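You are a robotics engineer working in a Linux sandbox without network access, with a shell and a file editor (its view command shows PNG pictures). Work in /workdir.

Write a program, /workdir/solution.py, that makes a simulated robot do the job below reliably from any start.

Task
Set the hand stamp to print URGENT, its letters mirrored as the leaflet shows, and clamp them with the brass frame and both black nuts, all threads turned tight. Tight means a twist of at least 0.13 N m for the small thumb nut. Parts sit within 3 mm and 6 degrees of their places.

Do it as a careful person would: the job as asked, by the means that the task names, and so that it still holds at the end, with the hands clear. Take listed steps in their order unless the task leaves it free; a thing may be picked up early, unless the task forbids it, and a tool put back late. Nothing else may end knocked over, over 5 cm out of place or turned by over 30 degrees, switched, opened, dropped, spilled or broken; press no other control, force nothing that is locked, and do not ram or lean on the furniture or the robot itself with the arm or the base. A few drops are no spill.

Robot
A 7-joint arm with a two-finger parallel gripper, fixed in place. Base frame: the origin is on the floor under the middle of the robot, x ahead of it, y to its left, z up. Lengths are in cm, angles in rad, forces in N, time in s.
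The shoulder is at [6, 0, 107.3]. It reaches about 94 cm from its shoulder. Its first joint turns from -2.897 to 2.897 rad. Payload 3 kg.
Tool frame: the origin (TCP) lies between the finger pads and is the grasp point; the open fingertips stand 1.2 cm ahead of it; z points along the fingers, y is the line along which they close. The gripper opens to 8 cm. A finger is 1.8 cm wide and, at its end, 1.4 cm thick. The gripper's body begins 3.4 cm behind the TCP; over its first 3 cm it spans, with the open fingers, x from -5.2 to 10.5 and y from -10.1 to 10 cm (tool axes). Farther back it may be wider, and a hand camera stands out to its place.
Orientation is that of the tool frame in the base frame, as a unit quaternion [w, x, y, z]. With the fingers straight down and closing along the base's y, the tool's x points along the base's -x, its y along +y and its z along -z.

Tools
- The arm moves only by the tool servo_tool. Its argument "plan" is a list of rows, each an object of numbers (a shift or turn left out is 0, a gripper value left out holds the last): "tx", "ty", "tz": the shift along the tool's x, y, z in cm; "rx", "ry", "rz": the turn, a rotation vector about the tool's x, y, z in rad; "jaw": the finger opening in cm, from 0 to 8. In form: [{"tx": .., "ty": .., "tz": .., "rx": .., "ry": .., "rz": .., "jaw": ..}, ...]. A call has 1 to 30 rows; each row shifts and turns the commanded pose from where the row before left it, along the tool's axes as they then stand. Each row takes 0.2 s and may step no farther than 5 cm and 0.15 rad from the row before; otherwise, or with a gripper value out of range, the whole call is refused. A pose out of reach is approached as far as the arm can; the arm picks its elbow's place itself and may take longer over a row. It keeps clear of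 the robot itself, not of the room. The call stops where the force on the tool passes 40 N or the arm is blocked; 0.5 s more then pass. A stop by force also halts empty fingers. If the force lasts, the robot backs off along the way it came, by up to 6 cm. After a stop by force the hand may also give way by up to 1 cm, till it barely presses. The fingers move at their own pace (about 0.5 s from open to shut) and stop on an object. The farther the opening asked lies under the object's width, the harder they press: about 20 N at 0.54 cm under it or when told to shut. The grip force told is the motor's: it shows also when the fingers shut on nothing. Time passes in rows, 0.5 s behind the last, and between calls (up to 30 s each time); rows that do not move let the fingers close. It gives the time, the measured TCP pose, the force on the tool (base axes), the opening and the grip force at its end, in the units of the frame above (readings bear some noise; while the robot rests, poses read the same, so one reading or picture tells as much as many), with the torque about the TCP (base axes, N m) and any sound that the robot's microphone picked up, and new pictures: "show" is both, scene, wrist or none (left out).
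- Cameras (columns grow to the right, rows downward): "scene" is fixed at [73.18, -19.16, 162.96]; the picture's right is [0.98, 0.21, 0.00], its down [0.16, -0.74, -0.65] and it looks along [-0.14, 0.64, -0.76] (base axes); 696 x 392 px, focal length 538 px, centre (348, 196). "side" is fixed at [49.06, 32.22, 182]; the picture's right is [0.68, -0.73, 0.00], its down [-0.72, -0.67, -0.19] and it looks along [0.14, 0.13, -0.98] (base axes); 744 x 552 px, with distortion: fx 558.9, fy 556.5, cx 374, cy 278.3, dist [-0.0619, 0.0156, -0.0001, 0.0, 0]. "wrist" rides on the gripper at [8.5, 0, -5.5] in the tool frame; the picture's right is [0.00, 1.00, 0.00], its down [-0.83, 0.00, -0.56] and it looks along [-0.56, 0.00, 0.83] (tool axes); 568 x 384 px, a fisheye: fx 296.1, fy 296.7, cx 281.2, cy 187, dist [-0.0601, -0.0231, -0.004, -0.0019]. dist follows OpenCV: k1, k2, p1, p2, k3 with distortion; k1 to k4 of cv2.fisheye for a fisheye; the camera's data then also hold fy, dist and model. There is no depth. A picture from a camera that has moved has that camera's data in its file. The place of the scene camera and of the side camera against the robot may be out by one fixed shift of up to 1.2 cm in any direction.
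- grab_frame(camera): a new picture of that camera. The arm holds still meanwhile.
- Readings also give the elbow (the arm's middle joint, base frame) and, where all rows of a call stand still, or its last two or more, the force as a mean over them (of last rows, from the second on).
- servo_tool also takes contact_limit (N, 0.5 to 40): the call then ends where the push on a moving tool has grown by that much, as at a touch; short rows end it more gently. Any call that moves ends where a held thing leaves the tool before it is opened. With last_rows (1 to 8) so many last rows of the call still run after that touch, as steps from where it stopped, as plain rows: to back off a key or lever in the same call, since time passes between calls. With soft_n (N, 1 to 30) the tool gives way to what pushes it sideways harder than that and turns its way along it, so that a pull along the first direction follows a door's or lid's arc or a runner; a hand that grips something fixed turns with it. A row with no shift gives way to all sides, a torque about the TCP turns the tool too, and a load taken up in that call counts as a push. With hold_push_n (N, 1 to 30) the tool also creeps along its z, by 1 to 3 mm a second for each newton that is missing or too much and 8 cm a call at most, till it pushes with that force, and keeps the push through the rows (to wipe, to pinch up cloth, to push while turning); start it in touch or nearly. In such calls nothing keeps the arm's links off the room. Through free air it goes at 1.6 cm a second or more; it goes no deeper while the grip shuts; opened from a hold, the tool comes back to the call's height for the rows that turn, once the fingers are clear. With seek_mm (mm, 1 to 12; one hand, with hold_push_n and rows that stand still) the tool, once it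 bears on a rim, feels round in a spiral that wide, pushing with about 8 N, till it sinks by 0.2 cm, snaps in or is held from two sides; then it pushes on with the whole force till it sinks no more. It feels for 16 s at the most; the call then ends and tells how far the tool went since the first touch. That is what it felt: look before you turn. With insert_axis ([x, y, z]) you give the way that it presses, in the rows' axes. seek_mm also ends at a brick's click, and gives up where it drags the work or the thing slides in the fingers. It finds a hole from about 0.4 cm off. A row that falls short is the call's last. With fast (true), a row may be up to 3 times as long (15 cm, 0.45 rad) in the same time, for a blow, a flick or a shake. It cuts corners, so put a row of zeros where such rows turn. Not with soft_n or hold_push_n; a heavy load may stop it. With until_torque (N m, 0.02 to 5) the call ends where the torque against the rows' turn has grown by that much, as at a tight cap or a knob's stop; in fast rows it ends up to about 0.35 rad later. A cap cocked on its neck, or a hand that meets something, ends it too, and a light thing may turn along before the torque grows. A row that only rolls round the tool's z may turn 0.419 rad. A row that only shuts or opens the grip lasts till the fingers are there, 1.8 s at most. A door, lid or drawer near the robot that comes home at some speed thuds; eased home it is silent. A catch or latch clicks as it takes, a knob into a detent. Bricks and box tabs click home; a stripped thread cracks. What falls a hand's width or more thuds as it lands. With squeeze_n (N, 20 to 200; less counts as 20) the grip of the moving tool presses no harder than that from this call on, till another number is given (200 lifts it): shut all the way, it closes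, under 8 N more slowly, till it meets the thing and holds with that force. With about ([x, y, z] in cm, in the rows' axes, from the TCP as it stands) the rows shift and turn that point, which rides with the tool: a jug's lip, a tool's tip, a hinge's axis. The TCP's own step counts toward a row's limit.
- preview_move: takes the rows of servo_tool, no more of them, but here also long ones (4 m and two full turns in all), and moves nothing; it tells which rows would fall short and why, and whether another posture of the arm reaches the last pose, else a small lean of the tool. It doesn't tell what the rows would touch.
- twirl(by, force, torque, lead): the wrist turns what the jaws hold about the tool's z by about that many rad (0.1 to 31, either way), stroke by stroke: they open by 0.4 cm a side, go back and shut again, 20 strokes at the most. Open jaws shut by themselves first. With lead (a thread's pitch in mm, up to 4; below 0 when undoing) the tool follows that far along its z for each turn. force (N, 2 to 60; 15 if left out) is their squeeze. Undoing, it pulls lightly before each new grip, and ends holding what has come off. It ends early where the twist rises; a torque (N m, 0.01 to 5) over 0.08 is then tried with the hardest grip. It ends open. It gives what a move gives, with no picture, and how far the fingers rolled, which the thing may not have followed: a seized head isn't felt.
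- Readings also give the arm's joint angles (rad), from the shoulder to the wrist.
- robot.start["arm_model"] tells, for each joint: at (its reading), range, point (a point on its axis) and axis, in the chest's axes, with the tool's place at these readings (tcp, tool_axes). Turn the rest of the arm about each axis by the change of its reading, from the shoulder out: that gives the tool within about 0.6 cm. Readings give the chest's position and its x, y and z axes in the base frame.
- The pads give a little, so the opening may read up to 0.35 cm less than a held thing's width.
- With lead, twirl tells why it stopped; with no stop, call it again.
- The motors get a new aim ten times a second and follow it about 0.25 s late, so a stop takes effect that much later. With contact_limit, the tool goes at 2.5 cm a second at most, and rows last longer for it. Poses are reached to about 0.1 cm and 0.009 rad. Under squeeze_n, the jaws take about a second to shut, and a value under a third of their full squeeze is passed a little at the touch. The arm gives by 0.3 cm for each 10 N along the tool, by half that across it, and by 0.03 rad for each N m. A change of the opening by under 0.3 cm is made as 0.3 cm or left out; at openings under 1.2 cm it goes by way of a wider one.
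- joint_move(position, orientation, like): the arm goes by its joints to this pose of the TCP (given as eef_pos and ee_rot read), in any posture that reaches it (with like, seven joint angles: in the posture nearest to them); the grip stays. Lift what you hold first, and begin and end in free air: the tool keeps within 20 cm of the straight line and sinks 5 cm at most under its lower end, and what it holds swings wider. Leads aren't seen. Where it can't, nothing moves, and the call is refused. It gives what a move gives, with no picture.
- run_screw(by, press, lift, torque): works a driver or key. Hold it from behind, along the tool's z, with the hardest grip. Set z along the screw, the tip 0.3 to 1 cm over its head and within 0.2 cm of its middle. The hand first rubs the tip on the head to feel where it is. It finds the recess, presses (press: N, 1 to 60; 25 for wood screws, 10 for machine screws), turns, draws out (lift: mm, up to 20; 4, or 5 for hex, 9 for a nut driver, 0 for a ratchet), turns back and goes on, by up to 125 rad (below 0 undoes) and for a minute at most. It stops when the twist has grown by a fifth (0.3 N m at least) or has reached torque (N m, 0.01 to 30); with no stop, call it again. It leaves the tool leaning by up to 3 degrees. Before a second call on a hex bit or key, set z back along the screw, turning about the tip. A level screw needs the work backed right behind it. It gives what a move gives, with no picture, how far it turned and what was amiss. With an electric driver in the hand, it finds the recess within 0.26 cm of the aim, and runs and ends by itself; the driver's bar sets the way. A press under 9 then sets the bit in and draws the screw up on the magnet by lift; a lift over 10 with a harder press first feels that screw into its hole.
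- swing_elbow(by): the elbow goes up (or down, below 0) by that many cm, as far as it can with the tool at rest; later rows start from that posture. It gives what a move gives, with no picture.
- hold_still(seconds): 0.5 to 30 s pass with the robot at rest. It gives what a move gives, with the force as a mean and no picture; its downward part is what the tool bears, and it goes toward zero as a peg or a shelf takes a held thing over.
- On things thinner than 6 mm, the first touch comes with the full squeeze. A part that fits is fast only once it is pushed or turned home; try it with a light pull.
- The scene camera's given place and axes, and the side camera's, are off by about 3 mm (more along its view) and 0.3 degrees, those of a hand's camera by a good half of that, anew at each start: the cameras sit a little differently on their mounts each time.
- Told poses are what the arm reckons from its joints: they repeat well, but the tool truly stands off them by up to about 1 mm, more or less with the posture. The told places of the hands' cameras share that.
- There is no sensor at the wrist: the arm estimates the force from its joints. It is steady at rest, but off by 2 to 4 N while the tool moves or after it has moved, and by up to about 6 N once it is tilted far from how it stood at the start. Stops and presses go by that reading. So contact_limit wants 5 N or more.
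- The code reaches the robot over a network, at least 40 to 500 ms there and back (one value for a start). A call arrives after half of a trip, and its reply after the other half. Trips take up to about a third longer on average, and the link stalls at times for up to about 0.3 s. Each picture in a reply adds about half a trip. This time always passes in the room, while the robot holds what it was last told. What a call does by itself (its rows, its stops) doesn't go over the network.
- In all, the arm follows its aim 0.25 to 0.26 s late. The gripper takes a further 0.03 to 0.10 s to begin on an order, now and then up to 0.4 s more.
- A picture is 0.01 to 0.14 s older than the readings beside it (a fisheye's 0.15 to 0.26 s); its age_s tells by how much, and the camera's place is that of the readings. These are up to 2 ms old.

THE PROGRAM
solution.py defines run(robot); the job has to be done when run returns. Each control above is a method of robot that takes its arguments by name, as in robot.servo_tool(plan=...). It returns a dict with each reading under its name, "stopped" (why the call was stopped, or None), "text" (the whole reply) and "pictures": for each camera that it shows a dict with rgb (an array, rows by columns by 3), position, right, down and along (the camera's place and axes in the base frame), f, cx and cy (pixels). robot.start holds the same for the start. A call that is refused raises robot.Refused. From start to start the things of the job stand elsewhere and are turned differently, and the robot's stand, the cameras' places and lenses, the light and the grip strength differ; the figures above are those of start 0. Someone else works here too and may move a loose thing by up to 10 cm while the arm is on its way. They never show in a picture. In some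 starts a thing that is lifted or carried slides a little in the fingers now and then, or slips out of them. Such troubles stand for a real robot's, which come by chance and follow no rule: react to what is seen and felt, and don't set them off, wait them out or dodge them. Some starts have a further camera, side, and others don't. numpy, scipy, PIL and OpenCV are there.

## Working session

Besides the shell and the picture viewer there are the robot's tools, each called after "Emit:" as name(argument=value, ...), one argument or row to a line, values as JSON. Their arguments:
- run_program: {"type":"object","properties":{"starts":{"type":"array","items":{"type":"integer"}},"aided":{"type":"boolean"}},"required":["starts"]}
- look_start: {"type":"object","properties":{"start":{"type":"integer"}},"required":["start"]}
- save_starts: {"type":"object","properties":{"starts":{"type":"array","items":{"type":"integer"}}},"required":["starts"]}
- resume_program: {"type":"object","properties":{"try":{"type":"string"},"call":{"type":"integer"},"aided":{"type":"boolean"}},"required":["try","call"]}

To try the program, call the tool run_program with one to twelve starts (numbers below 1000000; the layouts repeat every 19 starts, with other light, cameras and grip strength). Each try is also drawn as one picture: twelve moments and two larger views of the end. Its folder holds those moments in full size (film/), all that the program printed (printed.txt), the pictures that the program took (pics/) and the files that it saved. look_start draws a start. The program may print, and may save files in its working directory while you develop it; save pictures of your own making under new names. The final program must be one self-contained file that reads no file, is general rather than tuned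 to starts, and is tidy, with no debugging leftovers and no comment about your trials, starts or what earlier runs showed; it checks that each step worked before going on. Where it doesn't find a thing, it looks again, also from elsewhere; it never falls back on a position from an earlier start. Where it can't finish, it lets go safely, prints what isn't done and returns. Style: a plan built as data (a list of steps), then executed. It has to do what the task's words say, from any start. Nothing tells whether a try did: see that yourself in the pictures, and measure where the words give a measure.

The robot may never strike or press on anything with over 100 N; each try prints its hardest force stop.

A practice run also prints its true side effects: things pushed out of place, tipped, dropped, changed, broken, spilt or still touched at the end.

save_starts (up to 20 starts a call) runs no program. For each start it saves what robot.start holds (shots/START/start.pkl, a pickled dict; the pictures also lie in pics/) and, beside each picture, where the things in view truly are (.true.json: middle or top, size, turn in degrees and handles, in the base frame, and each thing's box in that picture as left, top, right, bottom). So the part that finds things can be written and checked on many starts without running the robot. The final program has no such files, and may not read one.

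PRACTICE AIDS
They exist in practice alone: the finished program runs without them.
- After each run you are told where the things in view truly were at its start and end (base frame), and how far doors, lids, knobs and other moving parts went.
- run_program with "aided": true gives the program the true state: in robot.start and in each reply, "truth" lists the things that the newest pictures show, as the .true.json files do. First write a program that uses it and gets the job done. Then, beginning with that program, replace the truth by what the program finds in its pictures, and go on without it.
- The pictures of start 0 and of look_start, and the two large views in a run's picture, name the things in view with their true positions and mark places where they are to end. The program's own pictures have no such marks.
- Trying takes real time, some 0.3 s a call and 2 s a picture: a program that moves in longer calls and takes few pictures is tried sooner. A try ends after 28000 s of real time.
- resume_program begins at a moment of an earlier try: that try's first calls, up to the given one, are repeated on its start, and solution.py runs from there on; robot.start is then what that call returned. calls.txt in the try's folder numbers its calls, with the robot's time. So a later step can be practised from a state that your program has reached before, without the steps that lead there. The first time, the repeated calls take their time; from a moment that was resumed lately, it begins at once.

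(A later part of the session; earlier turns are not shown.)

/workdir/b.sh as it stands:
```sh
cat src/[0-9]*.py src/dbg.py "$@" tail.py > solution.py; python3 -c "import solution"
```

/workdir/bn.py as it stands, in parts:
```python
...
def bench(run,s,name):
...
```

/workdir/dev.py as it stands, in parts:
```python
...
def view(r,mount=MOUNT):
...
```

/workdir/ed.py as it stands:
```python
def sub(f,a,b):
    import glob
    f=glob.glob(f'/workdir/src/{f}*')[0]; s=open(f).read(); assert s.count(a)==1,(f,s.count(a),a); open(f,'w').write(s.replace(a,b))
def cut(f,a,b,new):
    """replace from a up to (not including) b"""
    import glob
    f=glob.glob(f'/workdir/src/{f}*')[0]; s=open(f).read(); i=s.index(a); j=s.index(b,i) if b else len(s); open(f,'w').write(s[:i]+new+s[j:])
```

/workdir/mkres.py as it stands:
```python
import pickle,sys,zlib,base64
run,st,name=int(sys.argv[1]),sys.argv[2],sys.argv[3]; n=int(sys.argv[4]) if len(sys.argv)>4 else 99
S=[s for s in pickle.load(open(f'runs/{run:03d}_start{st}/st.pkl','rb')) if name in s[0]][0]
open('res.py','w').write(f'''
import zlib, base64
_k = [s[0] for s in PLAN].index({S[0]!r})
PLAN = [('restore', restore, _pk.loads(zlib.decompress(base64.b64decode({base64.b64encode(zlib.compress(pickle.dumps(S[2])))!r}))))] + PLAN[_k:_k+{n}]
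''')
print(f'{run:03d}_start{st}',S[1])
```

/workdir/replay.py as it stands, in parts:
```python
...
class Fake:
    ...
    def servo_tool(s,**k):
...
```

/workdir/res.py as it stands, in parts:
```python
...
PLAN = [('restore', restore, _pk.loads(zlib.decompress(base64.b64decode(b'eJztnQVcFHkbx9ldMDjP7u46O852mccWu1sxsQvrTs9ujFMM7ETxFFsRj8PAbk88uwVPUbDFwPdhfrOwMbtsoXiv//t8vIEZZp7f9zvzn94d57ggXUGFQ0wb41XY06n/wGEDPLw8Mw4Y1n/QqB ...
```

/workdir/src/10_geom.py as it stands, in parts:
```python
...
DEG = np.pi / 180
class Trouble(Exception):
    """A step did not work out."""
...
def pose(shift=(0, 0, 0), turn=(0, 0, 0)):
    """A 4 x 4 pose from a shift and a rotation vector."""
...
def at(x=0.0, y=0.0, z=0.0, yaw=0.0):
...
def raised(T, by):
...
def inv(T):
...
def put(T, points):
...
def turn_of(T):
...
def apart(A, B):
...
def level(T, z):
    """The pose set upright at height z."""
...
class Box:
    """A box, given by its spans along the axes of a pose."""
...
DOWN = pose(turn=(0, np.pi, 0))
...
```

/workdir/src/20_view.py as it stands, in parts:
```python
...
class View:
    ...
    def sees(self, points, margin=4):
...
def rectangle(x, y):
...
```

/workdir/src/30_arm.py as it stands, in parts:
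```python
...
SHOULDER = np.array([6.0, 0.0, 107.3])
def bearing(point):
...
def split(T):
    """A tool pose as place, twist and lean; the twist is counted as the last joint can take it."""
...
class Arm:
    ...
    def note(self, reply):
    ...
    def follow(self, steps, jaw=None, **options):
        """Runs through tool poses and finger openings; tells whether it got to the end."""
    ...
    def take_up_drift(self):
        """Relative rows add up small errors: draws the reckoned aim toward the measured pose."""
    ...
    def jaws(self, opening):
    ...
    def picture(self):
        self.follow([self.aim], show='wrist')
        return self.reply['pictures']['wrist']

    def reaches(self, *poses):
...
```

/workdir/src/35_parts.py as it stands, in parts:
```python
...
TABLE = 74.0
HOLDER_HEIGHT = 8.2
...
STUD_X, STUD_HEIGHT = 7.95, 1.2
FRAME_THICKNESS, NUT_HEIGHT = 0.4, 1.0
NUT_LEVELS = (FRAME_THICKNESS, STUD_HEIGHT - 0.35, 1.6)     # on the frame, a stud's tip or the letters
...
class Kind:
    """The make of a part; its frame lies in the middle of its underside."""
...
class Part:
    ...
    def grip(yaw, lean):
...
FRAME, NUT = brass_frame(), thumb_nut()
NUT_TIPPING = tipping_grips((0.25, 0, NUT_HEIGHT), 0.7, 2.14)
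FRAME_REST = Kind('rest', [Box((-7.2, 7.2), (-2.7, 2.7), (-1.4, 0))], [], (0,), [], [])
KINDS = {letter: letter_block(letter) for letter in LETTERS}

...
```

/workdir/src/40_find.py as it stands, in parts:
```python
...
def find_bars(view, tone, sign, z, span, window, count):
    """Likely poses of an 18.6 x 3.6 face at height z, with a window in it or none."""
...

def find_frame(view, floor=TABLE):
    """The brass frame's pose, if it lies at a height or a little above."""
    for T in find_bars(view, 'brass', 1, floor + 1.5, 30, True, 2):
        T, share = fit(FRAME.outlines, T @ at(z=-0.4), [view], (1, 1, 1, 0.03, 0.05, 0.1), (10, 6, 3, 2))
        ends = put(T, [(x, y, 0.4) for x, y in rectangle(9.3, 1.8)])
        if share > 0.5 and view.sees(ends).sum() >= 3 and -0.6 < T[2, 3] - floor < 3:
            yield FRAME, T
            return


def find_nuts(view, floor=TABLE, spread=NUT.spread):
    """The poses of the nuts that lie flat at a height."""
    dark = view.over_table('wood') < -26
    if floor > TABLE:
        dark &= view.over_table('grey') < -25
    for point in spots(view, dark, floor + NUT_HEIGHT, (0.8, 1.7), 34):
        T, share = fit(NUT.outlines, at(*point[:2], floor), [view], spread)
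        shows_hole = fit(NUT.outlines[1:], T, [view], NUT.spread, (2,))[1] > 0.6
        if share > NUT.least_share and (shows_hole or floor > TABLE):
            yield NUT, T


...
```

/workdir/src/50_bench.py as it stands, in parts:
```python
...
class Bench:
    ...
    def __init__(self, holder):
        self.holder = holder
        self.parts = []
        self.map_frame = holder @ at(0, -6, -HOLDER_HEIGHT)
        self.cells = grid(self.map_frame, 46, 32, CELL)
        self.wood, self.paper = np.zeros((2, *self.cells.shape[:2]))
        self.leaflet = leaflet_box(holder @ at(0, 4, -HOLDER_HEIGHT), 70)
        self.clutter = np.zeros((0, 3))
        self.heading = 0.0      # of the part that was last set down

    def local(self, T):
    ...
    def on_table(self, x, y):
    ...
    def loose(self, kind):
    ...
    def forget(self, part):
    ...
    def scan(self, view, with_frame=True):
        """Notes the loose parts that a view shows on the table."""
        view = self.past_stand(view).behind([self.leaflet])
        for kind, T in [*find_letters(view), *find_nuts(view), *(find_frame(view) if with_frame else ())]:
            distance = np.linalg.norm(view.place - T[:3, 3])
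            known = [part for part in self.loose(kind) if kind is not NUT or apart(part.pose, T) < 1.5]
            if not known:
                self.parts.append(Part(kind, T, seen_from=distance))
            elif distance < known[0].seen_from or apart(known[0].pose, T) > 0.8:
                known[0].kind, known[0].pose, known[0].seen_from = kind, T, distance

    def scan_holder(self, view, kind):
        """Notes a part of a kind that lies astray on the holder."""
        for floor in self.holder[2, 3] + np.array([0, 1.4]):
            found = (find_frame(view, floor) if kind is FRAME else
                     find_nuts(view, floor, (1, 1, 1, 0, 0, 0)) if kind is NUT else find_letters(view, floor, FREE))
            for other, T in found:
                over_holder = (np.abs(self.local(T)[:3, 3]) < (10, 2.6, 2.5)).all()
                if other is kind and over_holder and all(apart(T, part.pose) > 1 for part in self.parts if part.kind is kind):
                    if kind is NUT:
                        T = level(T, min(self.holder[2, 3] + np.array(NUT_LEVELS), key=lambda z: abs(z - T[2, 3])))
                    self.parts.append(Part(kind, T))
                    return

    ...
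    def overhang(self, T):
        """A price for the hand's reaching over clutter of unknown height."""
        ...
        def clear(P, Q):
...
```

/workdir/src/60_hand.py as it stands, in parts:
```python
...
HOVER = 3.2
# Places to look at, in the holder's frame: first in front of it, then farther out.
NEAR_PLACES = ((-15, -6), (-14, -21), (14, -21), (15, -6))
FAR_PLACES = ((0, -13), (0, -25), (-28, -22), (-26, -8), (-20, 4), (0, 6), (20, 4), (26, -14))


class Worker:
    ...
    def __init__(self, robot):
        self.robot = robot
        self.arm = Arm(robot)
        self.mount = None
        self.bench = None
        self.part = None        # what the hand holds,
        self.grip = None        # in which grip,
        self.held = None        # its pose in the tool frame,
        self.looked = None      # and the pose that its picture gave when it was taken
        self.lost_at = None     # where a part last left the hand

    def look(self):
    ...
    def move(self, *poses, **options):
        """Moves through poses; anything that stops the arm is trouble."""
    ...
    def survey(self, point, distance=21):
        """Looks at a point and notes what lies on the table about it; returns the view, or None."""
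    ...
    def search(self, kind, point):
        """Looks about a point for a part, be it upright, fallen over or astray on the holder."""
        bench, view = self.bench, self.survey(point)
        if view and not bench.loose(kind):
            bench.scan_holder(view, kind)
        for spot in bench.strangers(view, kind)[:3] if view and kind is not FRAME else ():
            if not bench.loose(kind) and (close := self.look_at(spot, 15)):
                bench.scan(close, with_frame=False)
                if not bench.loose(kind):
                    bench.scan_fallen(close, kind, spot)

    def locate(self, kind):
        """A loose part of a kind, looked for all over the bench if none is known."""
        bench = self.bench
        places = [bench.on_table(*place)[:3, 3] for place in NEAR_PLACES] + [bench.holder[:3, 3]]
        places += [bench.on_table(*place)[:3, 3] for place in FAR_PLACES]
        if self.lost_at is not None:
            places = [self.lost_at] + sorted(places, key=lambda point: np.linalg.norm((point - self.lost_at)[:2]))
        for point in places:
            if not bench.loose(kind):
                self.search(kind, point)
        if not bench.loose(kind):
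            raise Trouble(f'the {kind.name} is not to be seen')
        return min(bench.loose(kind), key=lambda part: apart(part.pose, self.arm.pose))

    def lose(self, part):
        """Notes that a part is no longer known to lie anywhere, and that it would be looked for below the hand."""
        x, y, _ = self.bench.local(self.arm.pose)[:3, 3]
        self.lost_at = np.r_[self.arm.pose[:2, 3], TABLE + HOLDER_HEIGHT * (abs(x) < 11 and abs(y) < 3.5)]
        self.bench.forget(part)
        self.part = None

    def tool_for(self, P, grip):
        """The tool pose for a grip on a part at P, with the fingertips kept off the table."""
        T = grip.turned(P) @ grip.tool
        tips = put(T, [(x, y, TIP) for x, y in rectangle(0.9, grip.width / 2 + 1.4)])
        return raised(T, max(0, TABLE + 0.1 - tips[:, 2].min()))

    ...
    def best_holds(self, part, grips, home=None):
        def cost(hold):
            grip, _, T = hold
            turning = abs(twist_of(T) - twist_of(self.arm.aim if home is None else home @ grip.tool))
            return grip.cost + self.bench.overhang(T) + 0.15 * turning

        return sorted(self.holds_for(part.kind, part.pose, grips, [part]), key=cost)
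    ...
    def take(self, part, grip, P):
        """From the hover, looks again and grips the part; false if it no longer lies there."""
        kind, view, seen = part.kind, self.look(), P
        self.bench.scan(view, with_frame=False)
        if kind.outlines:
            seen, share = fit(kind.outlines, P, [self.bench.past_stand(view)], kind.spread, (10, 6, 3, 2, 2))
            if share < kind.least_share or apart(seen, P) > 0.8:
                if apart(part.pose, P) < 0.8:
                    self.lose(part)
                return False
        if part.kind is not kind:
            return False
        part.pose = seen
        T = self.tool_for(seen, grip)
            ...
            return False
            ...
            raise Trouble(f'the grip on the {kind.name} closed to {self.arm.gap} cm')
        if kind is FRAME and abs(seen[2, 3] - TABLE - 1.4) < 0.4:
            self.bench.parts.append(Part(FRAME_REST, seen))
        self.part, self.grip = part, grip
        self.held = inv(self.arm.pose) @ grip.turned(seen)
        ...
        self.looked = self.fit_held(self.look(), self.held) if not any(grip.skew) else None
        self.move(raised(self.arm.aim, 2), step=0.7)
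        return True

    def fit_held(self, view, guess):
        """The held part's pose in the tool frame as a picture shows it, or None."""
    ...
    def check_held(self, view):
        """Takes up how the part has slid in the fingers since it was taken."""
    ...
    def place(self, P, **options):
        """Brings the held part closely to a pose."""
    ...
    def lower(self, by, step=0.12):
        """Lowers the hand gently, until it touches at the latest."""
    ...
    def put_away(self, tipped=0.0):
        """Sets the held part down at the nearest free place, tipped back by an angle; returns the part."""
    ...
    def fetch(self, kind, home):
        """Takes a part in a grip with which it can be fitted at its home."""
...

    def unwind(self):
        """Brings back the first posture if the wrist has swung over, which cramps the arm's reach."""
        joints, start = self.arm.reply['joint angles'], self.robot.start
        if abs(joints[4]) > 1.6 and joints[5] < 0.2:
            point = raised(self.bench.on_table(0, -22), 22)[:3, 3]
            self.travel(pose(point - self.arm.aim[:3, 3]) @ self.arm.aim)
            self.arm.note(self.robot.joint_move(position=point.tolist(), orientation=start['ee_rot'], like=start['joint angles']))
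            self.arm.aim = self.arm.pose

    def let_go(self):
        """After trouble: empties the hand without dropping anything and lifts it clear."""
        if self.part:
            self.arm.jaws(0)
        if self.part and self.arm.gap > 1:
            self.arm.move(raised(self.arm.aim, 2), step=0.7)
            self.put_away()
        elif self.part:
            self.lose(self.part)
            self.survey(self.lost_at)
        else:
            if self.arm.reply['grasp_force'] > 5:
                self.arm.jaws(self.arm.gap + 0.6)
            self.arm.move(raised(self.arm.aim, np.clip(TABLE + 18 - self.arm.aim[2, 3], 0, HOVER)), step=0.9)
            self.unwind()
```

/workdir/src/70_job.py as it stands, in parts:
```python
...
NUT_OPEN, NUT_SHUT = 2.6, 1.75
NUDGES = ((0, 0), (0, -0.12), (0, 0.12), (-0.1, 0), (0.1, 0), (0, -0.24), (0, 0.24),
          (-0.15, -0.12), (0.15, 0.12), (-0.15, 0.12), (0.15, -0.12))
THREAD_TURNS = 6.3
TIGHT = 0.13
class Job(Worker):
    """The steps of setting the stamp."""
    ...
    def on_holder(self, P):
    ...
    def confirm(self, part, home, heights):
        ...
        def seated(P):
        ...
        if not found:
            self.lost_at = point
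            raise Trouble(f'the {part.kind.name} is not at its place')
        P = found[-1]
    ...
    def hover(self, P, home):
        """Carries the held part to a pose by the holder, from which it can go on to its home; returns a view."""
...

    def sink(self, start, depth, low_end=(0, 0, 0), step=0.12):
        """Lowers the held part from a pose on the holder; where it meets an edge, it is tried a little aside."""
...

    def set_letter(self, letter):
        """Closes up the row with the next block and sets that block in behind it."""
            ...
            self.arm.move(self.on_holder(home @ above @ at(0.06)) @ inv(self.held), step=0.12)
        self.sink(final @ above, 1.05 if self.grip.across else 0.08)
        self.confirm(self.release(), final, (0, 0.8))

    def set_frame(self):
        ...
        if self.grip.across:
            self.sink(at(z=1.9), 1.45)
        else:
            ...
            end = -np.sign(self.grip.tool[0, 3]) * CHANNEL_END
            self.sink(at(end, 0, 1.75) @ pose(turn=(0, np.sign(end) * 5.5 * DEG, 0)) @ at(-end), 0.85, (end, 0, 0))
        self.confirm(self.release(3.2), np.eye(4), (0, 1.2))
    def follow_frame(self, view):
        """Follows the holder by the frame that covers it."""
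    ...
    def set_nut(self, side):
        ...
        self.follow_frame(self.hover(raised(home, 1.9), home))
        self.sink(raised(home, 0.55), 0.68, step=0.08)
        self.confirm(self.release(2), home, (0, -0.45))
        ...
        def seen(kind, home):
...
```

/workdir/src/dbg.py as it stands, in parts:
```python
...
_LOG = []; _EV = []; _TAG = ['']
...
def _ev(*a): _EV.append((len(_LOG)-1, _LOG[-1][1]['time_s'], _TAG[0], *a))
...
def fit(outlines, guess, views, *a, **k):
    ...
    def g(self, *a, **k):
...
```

View /workdir/v/a.png

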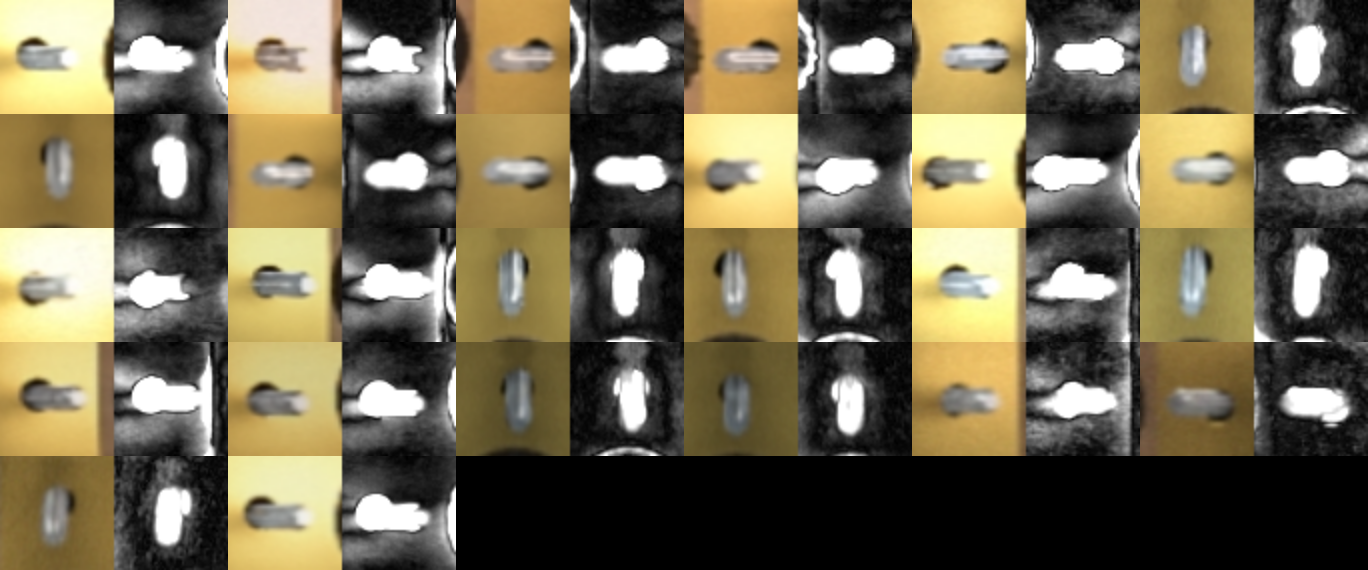

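```bash
cd /workdir; python3 mkres.py 37 75 "set on the left" 0; cat > xb.py <<'E'

def _nut(job):
    job.arm.picture(); T=job.arm.pose
    return [(job.bench.local(pose(th['centre']))[:3,3].round(2).tolist(),th['yaw'],th['tilt']) for th in job.arm.reply.get('truth',[]) if 'nut' in th['name'] and 'centre' in th and np.linalg.norm(np.array(th['centre'][:2])-T[:2,3])<3]
def seektest(self, side, lean):
    home = at(side * STUD_X, 0, NUT_LEVELS[1])
    allg=NUT.grips
    NUT.grips=[g for g in allg if abs(np.linalg.norm(split(g.tool)[4:])/DEG-lean)<1]
    self.fetch(NUT, self.on_holder(home)); NUT.grips=allg
    self.follow_frame(self.hover(raised(home, 1.9), home))
    for (x,y),push in zip(((0,0),(0.25,0),(-0.4,0),(0,0.3),(-0.15,-0.3),(0.1,0.25)),(5,5,5,8,8,3)):
        self.place(self.on_holder(at(x,y)@raised(home,0.55)), step=0.5)
        self.lower(0.68,0.08)
        loc=lambda:self.bench.local(self.arm.pose@self.held)[:3,3].round(2).tolist()
        a=loc(); t=self.arm.reply['time_s']
        r=self.arm.note(self.robot.servo_tool(plan=[{'tz':0}]*3,hold_push_n=push,seek_mm=5,insert_axis=(-self.arm.aim[2,:3]).round(4).tolist())); self.arm.aim=self.arm.pose
        print(lean,(x,y),push,a,'->',loc(),round(r['time_s']-t,1),r['ft_force'],r['text'].split('\n')[-2:][-1][:230],_nut(self))
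        self.move(raised(self.arm.aim,1.2),step=0.4)
        self.check_held(self.look())
    self.put_away()
PLAN+=[('seek',seektest,-1,0),('seek',seektest,-1,45)]
ATTEMPTS=1
E
sh b.sh res.py xb.py
```

```text
037_start75 247
```

Emit:
resume_program(
  try="037_start75",
  call=247,
  aided=true,
)

```text
start 75: the program ran to its end; ended at 912 s after 140 calls; force stops 2, the hardest at 40 N; side effects: none; picture: runs/038_start75/film.png
truly, at the start (base frame, cm): letter u block middle [44.3, 43.5, 75.2], turned 71.0 degrees; letter r block middle [57.2, 28.0, 75.2], turned 54.0 degrees; letter g block middle [31.7, 28.2, 75.2], turned -161.0 degrees; letter e block middle [51.5, 11.2, 75.2], turned 27.0 degrees; letter n block middle [31.6, 42.8, 75.2], turned -130.0 degrees; letter t block middle [63.1, 24.6, 75.2], turned -31.0 degrees; brass frame middle [57.4, 20.0, 75.6], turned -45.0 degrees; small thumb nut middle [50.7, 17.2, 74.5], turned -165.0 degrees; small thumb nut middle [38.3, 27.0, 74.5], turned 21.0 degrees; letter f block middle [33.8, 34.8, 75.2], turned -39.0 degrees; letter c block middle [43.2, 36.0, 75.2], turned -49.0 degrees; stamp holder middle [58.7, 39.6, 79.5], turned -45.0 degrees; frame rest middle [57.4, 20.0, 74.7], turned -45.0 degrees
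truly, at the end (base frame, cm): letter u block middle [61.2, 37.1, 82.8], turned -45.0 degrees; letter r block middle [59.9, 38.4, 82.8], turned -45.0 degrees; letter g block middle [58.6, 39.6, 82.9], turned -45.0 degrees; letter e block middle [57.4, 40.8, 82.9], turned -45.0 degrees; letter n block middle [56.2, 42.1, 83.0], turned -45.0 degrees; letter t block middle [54.9, 43.4, 83.1], turned -45.0 degrees; brass frame middle [58.1, 40.2, 82.7], turned -45.0 degrees; small thumb nut middle [63.7, 34.6, 83.1], turned 168.0 degrees; small thumb nut middle [49.7, 30.5, 74.5], turned -17.0 degrees; stamp holder middle [57.9, 40.3, 79.8], turned -45.0 degrees; letter c block middle [43.2, 36.0, 75.2], turned -49.0 degrees; frame rest middle [57.4, 20.0, 74.7], turned -45.0 degrees; letter f block middle [33.8, 34.8, 75.2], turned -39.0 degrees; stamp leaflet middle [71.8, 52.7, 87.3], turned -58.0 degrees; sender label middle [81.7, 16.9, 80.5], turned 45.0 degrees; postcard middle [72.8, 0.7, 75.4], turned -45.0 degrees
truly, parts that move: white carton right wall turns from 90 (shut) to 0 (open) degrees: 2 at the start, 2 to 2 on the way, 2 at the end; white carton right top flap turns from 90 (shut) to 0 (open) degrees: -0 at the start, -0 to -0 on the way, -0 at the end; white carton right bottom flap turns from 90 (shut) to 0 (open) degrees: -0 at the start, -0 to -0 on the way, -0 at the end
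8, 0.84] 8.8 [0.9, 0.6, 0.1] stopped in row 3: it sank and bears again, or is held from two sides; the commanded pose is now the measured one [([-8.19, -0.04, 1.4], 25.0, 0)]
0 (0.25, 0) 5 [-7.71, 0.01, 1.12] -> [-8.21, -0.09, 0.8] 17.0 [-0.2, 1.8, 0.7] stopped in row 3: it sank and bears again, or is held from two sides; the commanded pose is now the measured one [([-8.12, -0.11, 1.4], 25.0, 0)]
0 (-0.4, 0) 5 [-8.36, -0.06, 1.36] -> [-8.33, -0.25, 1.46] 3.9 [0.9, 2.4, 0.8] stopped in row 3: it sank and bears again, or is held from two sides; the commanded pose is now the measured one [([-8.26, -0.26, 2.0], 26.0, 3)]
0 (0, 0.3) 8 [-7.68, 0.35, 1.06] -> [-7.99, -0.11, 1.05] 17.4 [4.3, -2.8, 7.7] chest axes: [[1.0, 0.0, 0.0001], [0.0, 1.0, 0.0002], [-0.0001, -0.0002, 1.0]] [([-7.97, -0.11, 1.9], 30.0, 32)]
0 (-0.15, -0.3) 8 [-8.23, -0.29, 1.08] -> [-8.83, 0.1, 1.1] 17.3 [-3.0, -2.8, 6.1] chest axes: [[1.0, 0.0, 0.0002], [0.0, 1.0, 0.0001], [-0.0002, -0.0001, 1.0]] [([-8.75, 0.1, 2.0], 30.0, 33)]
0 (0.1, 0.25) 3 [-7.83, 0.3, 1.06] -> [-8.28, 0.37, 1.08] 17.3 [1.4, -0.4, 2.5] chest axes: [[1.0, 0.0, 0.0], [0.0, 1.0, 0.0], [0.0, 0.0, 1.0]] [([-8.19, 0.38, 2.0], 30.0, 32)]
45 (0, 0) 5 [-7.93, -0.03, 1.68] -> [-8.03, -0.7, 1.5] 16.9 [-0.2, 0.7, 5.2] chest axes: [[1.0, 0.0, 0.0001], [0.0, 1.0, 0.0001], [-0.0001, -0.0001, 1.0]] [([-7.98, -0.68, 2.1], -17.0, 2)]
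45 (0.25, 0) 5 [-7.8, -0.06, 1.64] -> [-8.14, -1.02, 1.1] 15.8 [0.5, -0.2, -1.3] stopped in row 3: it sank and bears again, or is held from two sides; the commanded pose is now the measured one [([-8.19, -0.89, 1.7], -15.0, 1)]
45 (-0.4, 0) 5 [-8.38, 0.08, 1.68] -> [-8.01, 0.6, 1.69] 16.9 [-1.9, 0.7, 5.5] chest axes: [[1.0, 0.0, 0.0001], [0.0, 1.0, 0.0001], [-0.0001, -0.0001, 1.0]] [([-7.97, 0.59, 2.3], -16.0, 2)]
45 (0, 0.3) 8 [-7.95, 0.33, 1.68] -> [-8.5, 0.78, 1.7] 15.4 [-4.7, -1.1, 2.8] stopped in row 3: the force on the tool passed its limit at 40 N (the readings are from after the stop); the commanded pose is now the measured one [([-8.4, 0.88, 2.3], -17.0, 1)]
45 (-0.15, -0.3) 8 [-8.05, -0.24, 1.69] -> [-7.87, -1.31, 0.87] 11.2 [-0.1, -0.9, 0.6] stopped in row 3: it sank and bears again, or is held from two sides; the commanded pose is now the measured one [([-7.91, -1.32, 1.5], -17.0, 1)]
45 (0.1, 0.25) 3 [-7.8, 0.26, 1.7] -> [-8.26, 0.17, 1.69] 16.9 [-2.2, -1.2, 3.8] stops so far: 2, the hardest at 40 N [([-8.26, 0.17, 2.3], -17.0, 1)]
The stamp is set to URGENT and clamped.
t 911.5 calls 133 cpu 5
```

```bash
cd /workdir; cp -r src src_bak2; python3 - <<'E'
from ed import *
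# nudges and depth check
cut('70','NUDGES = ','THREAD_TURNS',"""NUDGES = [(0, 0)] + [put(at(yaw=2.4 * k), (0, 0.065 * np.sqrt(k + 3), 0))[:2] for k in range(22)]     # a spiral
""")
cut('70','    def sink(self','    def set_letter','''    def sink(self, start, depth, enough, low_end=(0, 0, 0), step=0.12):
        """Lowers the held part from a pose on the holder; where it meets an edge, it is tried a little aside."""
        for x, y in NUDGES:
            self.place(self.on_holder(at(x, y) @ start), step=0.5)
            self.lower(depth, step)
            if put(self.bench.local(self.arm.pose @ self.held), low_end)[2] < put(start, low_end)[2] - enough:
                return
            self.move(raised(self.arm.aim, depth), step=0.5)
            self.check_held(self.look())
        raise Trouble(f'the {self.part.kind.name} does not go into its place')

''')
sub('70',"""        self.sink(final @ above, 1.05 if self.grip.across else 0.08)
""","""        depth = 1.05 if self.grip.across else 0.08
        self.sink(final @ above, depth, depth - 0.32)
""")
sub('70',"self.sink(at(z=1.9), 1.45)","self.sink(at(z=1.9), 1.45, 0.95)")
sub('70',"""            self.sink(at(end, 0, 1.75) @ pose(turn=(0, np.sign(end) * 5.5 * DEG, 0)) @ at(-end), 0.85, (end, 0, 0))""",
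"""            tilted = at(end, 0, 1.75) @ pose(turn=(0, np.sign(end) * 5.5 * DEG, 0)) @ at(-end)
            self.sink(tilted, 0.85, 0.53, (end, 0, 0))""")
sub('70',"self.sink(raised(home, 0.55), 0.68, step=0.08)","self.sink(raised(home, 0.55), 0.68, 0.36, step=0.08)")
sub('70',"            self.lost_at = point\n","            self.bench.leads[part.kind] = point\n")
# drift
sub('30',"""        self.follow([self.aim], show='wrist')
""","""        self.follow([self.aim], show='wrist')
        self.take_up_drift()
""")
# the frame's rest
sub('35',"""FRAME_REST = Kind('rest', [Box((-7.2, 7.2), (-2.7, 2.7), (-1.4, 0))], [], (0,), [], [])
""","""REST_HEIGHT = 1.4
REST_SHAPE = [Box(side * np.array([5.8, 7.1]), (-2.6, 2.6), (0, REST_HEIGHT)) for side in (-1, 1)]
FRAME_REST = Kind('rest', REST_SHAPE + [Box((-5.8, 5.8), (-0.6, 0.6), (0, 0.5))], [], (0,), [], [])
""")
sub('60',"""        if kind is FRAME and abs(seen[2, 3] - TABLE - 1.4) < 0.4:
            self.bench.parts.append(Part(FRAME_REST, seen))
""","")
cut('40','def find_frame(','def find_nuts','''def find_frame(view, floor=TABLE):
    """The brass frame's pose, if it lies at a height or a little above; it may be cut off by the picture's edge."""
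    for T in find_bars(view, 'brass', 1, floor + 1.5, 30, True, 2):
        T, share = fit(FRAME.outlines, T @ at(z=-0.4), [view], (1, 1, 1, 0.03, 0.05, 0.1), (10, 6, 3, 2))
        if share > 0.5 and -0.6 < T[2, 3] - floor < 3:
            yield FRAME, T
            return


def is_whole(view, kind, T):
    return kind is not FRAME or view.sees(put(T, [(x, y, FRAME_THICKNESS) for x, y in rectangle(9.3, 1.8)])).sum() >= 3


''')
sub('50',"""            if not known:
                self.parts.append(Part(kind, T, seen_from=distance))
            elif""","""            if not is_whole(view, kind, T):
                self.leads[kind] = T[:3, 3]
            elif not known:
                self.parts.append(Part(kind, T, seen_from=distance))
                if kind is FRAME and T[2, 3] > TABLE + 0.6 * REST_HEIGHT and not self.loose(FRAME_REST):
                    self.parts.append(Part(FRAME_REST, level(T, TABLE)))
            elif""")
sub('50',"if other is kind and over_holder and all(","if other is kind and over_holder and is_whole(view, kind, T) and all(")
sub('50',"""        self.heading = 0.0 ""","""        self.leads = {}         # where a part of a kind was glimpsed or last held
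        self.heading = 0.0 """)
sub('60',"""        self.lost_at = None     # where a part last left the hand
""","""        self.spoilt = []        # tool poses at which taking a part went wrong
""")
sub('60',"""NEAR_PLACES = ((-15, -6), (-14, -21), (14, -21), (15, -6))
FAR_PLACES = ((0, -13), (0, -25), (-28, -22), (-26, -8), (-20, 4), (0, 6), (20, 4), (26, -14))
""","""NEAR_PLACES = ((-15, -6), (-14, -21), (14, -21), (15, -6))
FAR_PLACES = ((0, -13), (0, -25), (-28, -22), (-26, -8), (-20, 4), (0, 6), (20, 4), (26, -14))
""")
sub('60',"bench, view = self.bench, self.survey(point)","bench, view = self.bench, self.survey(point, 26 if kind is FRAME else 21)")
cut('60','    def locate(self, kind):','    def tool_for','''    def locate(self, kind):
        """A loose part of a kind, looked for all over the bench if none is known."""
        bench = self.bench
        places = [bench.on_table(*place)[:3, 3] for place in FAR_PLACES + NEAR_PLACES] + [bench.holder[:3, 3]]
        while not bench.loose(kind):
            if not places:
                raise Trouble(f'the {kind.name} is not to be seen')
            if (lead := bench.leads.get(kind)) is not None:
                self.search(kind, lead)
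                places.sort(key=lambda point: np.linalg.norm((point - lead)[:2]))
                del bench.leads[kind]
            if not bench.loose(kind):
                self.search(kind, places.pop(0))
        return min(bench.loose(kind), key=lambda part: apart(part.pose, self.arm.pose))

    def lose(self, part):
        """Notes that a part is no longer known to lie anywhere; returns the point below the hand as a lead."""
        x, y, _ = self.bench.local(self.arm.pose)[:3, 3]
        lead = np.r_[self.arm.pose[:2, 3], TABLE + HOLDER_HEIGHT * (abs(x) < 11 and abs(y) < 3.5)]
        self.bench.leads[part.kind.upright or part.kind] = lead
        self.bench.forget(part)
        self.part = None
        return lead

''')
sub('60',"""            return grip.cost + self.bench.overhang(T) + 0.15 * turning
""","""            failures = sum(apart(T, S) < 0.6 and np.linalg.norm(turn_of(inv(S) @ T)) < 0.15 for S in self.spoilt)
            return grip.cost + self.bench.overhang(T) + 0.15 * turning + 2 * failures
""")
sub('60',"""        self.lose(part)
        self.move(T, contact_limit=12)
""","""        self.lose(part)
        self.spoilt.append(T)
        self.move(T, contact_limit=12)
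""")
sub('60',"""        self.move(raised(self.arm.aim, 2), step=0.7)
        return True
""","""        self.move(raised(self.arm.aim, 2), step=0.7)
        self.spoilt.pop()
        return True
""")
cut('60','    def unwind(self):',None,'''    def unwind(self):
        """Brings back the first posture, high over the table, if the wrist has swung over and cramps the reach."""
        joints, start = self.arm.reply['joint angles'], self.robot.start
        if abs(joints[4]) < 1.6 or joints[5] > 0.2:
            return
        point = raised(self.bench.on_table(0, -22), 22)[:3, 3]
        outward = np.cross([0, 0, -1], at(yaw=bearing(point))[:3, 0])
        goals = (pose(point, outward * lean * DEG) @ pose(turn=turn_of(self.arm.aim)) for lean in (0, 15, 30))
        if way := next(filter(None, map(self.way_to, goals)), None):
            self.arm.move(*way)
        if self.arm.pose[2, 3] > TABLE + 18:
            reply = self.robot.joint_move(position=point.tolist(), orientation=start['ee_rot'], like=start['joint angles'])
            self.arm.note(reply)
            self.arm.aim = self.arm.pose

    def let_go(self):
        """After trouble: empties the hand without dropping anything and lifts it clear."""
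        if self.part:
            self.arm.jaws(0)
        elif self.arm.reply['grasp_force'] > 5:
            self.arm.jaws(self.arm.gap + 0.6)
        lead = self.lose(self.part) if self.part and self.arm.gap < 1 else None
        self.arm.move(raised(self.arm.aim, np.clip(TABLE + 18 - self.arm.aim[2, 3], 0, HOVER)), step=0.8)
        self.unwind()
        if self.part:
            self.put_away()
        elif lead is not None:
            self.survey(lead)
''')
s=open('src/dbg.py').read()
s+="""
_uw = Job.unwind
def _u(self):
    n = len(_LOG); _uw(self)
    if len(_LOG) > n: _ev('unwind', _LOG[n-1][1]['joint angles'], self.arm.reply['joint angles'])
Job.unwind = _u
"""
open('src/dbg.py','w').write(s)
E
python3 - <<'E'
from dev import *
# tipping direction check: tool z should swing away from the shoulder
point=np.array([50,30,96.]); outward=np.cross([0,0,-1],at(yaw=bearing(point))[:3,0])
print((pose(point,outward*0.3)@DOWN)[:3,2], point-SHOULDER)
E
python3 mkres.py 37 71 "brass" 3; sh b.sh res.py
```

```text
[ 0.244  0.166 -0.955] [ 44.000  30.000 -11.300]
037_start71 150
```

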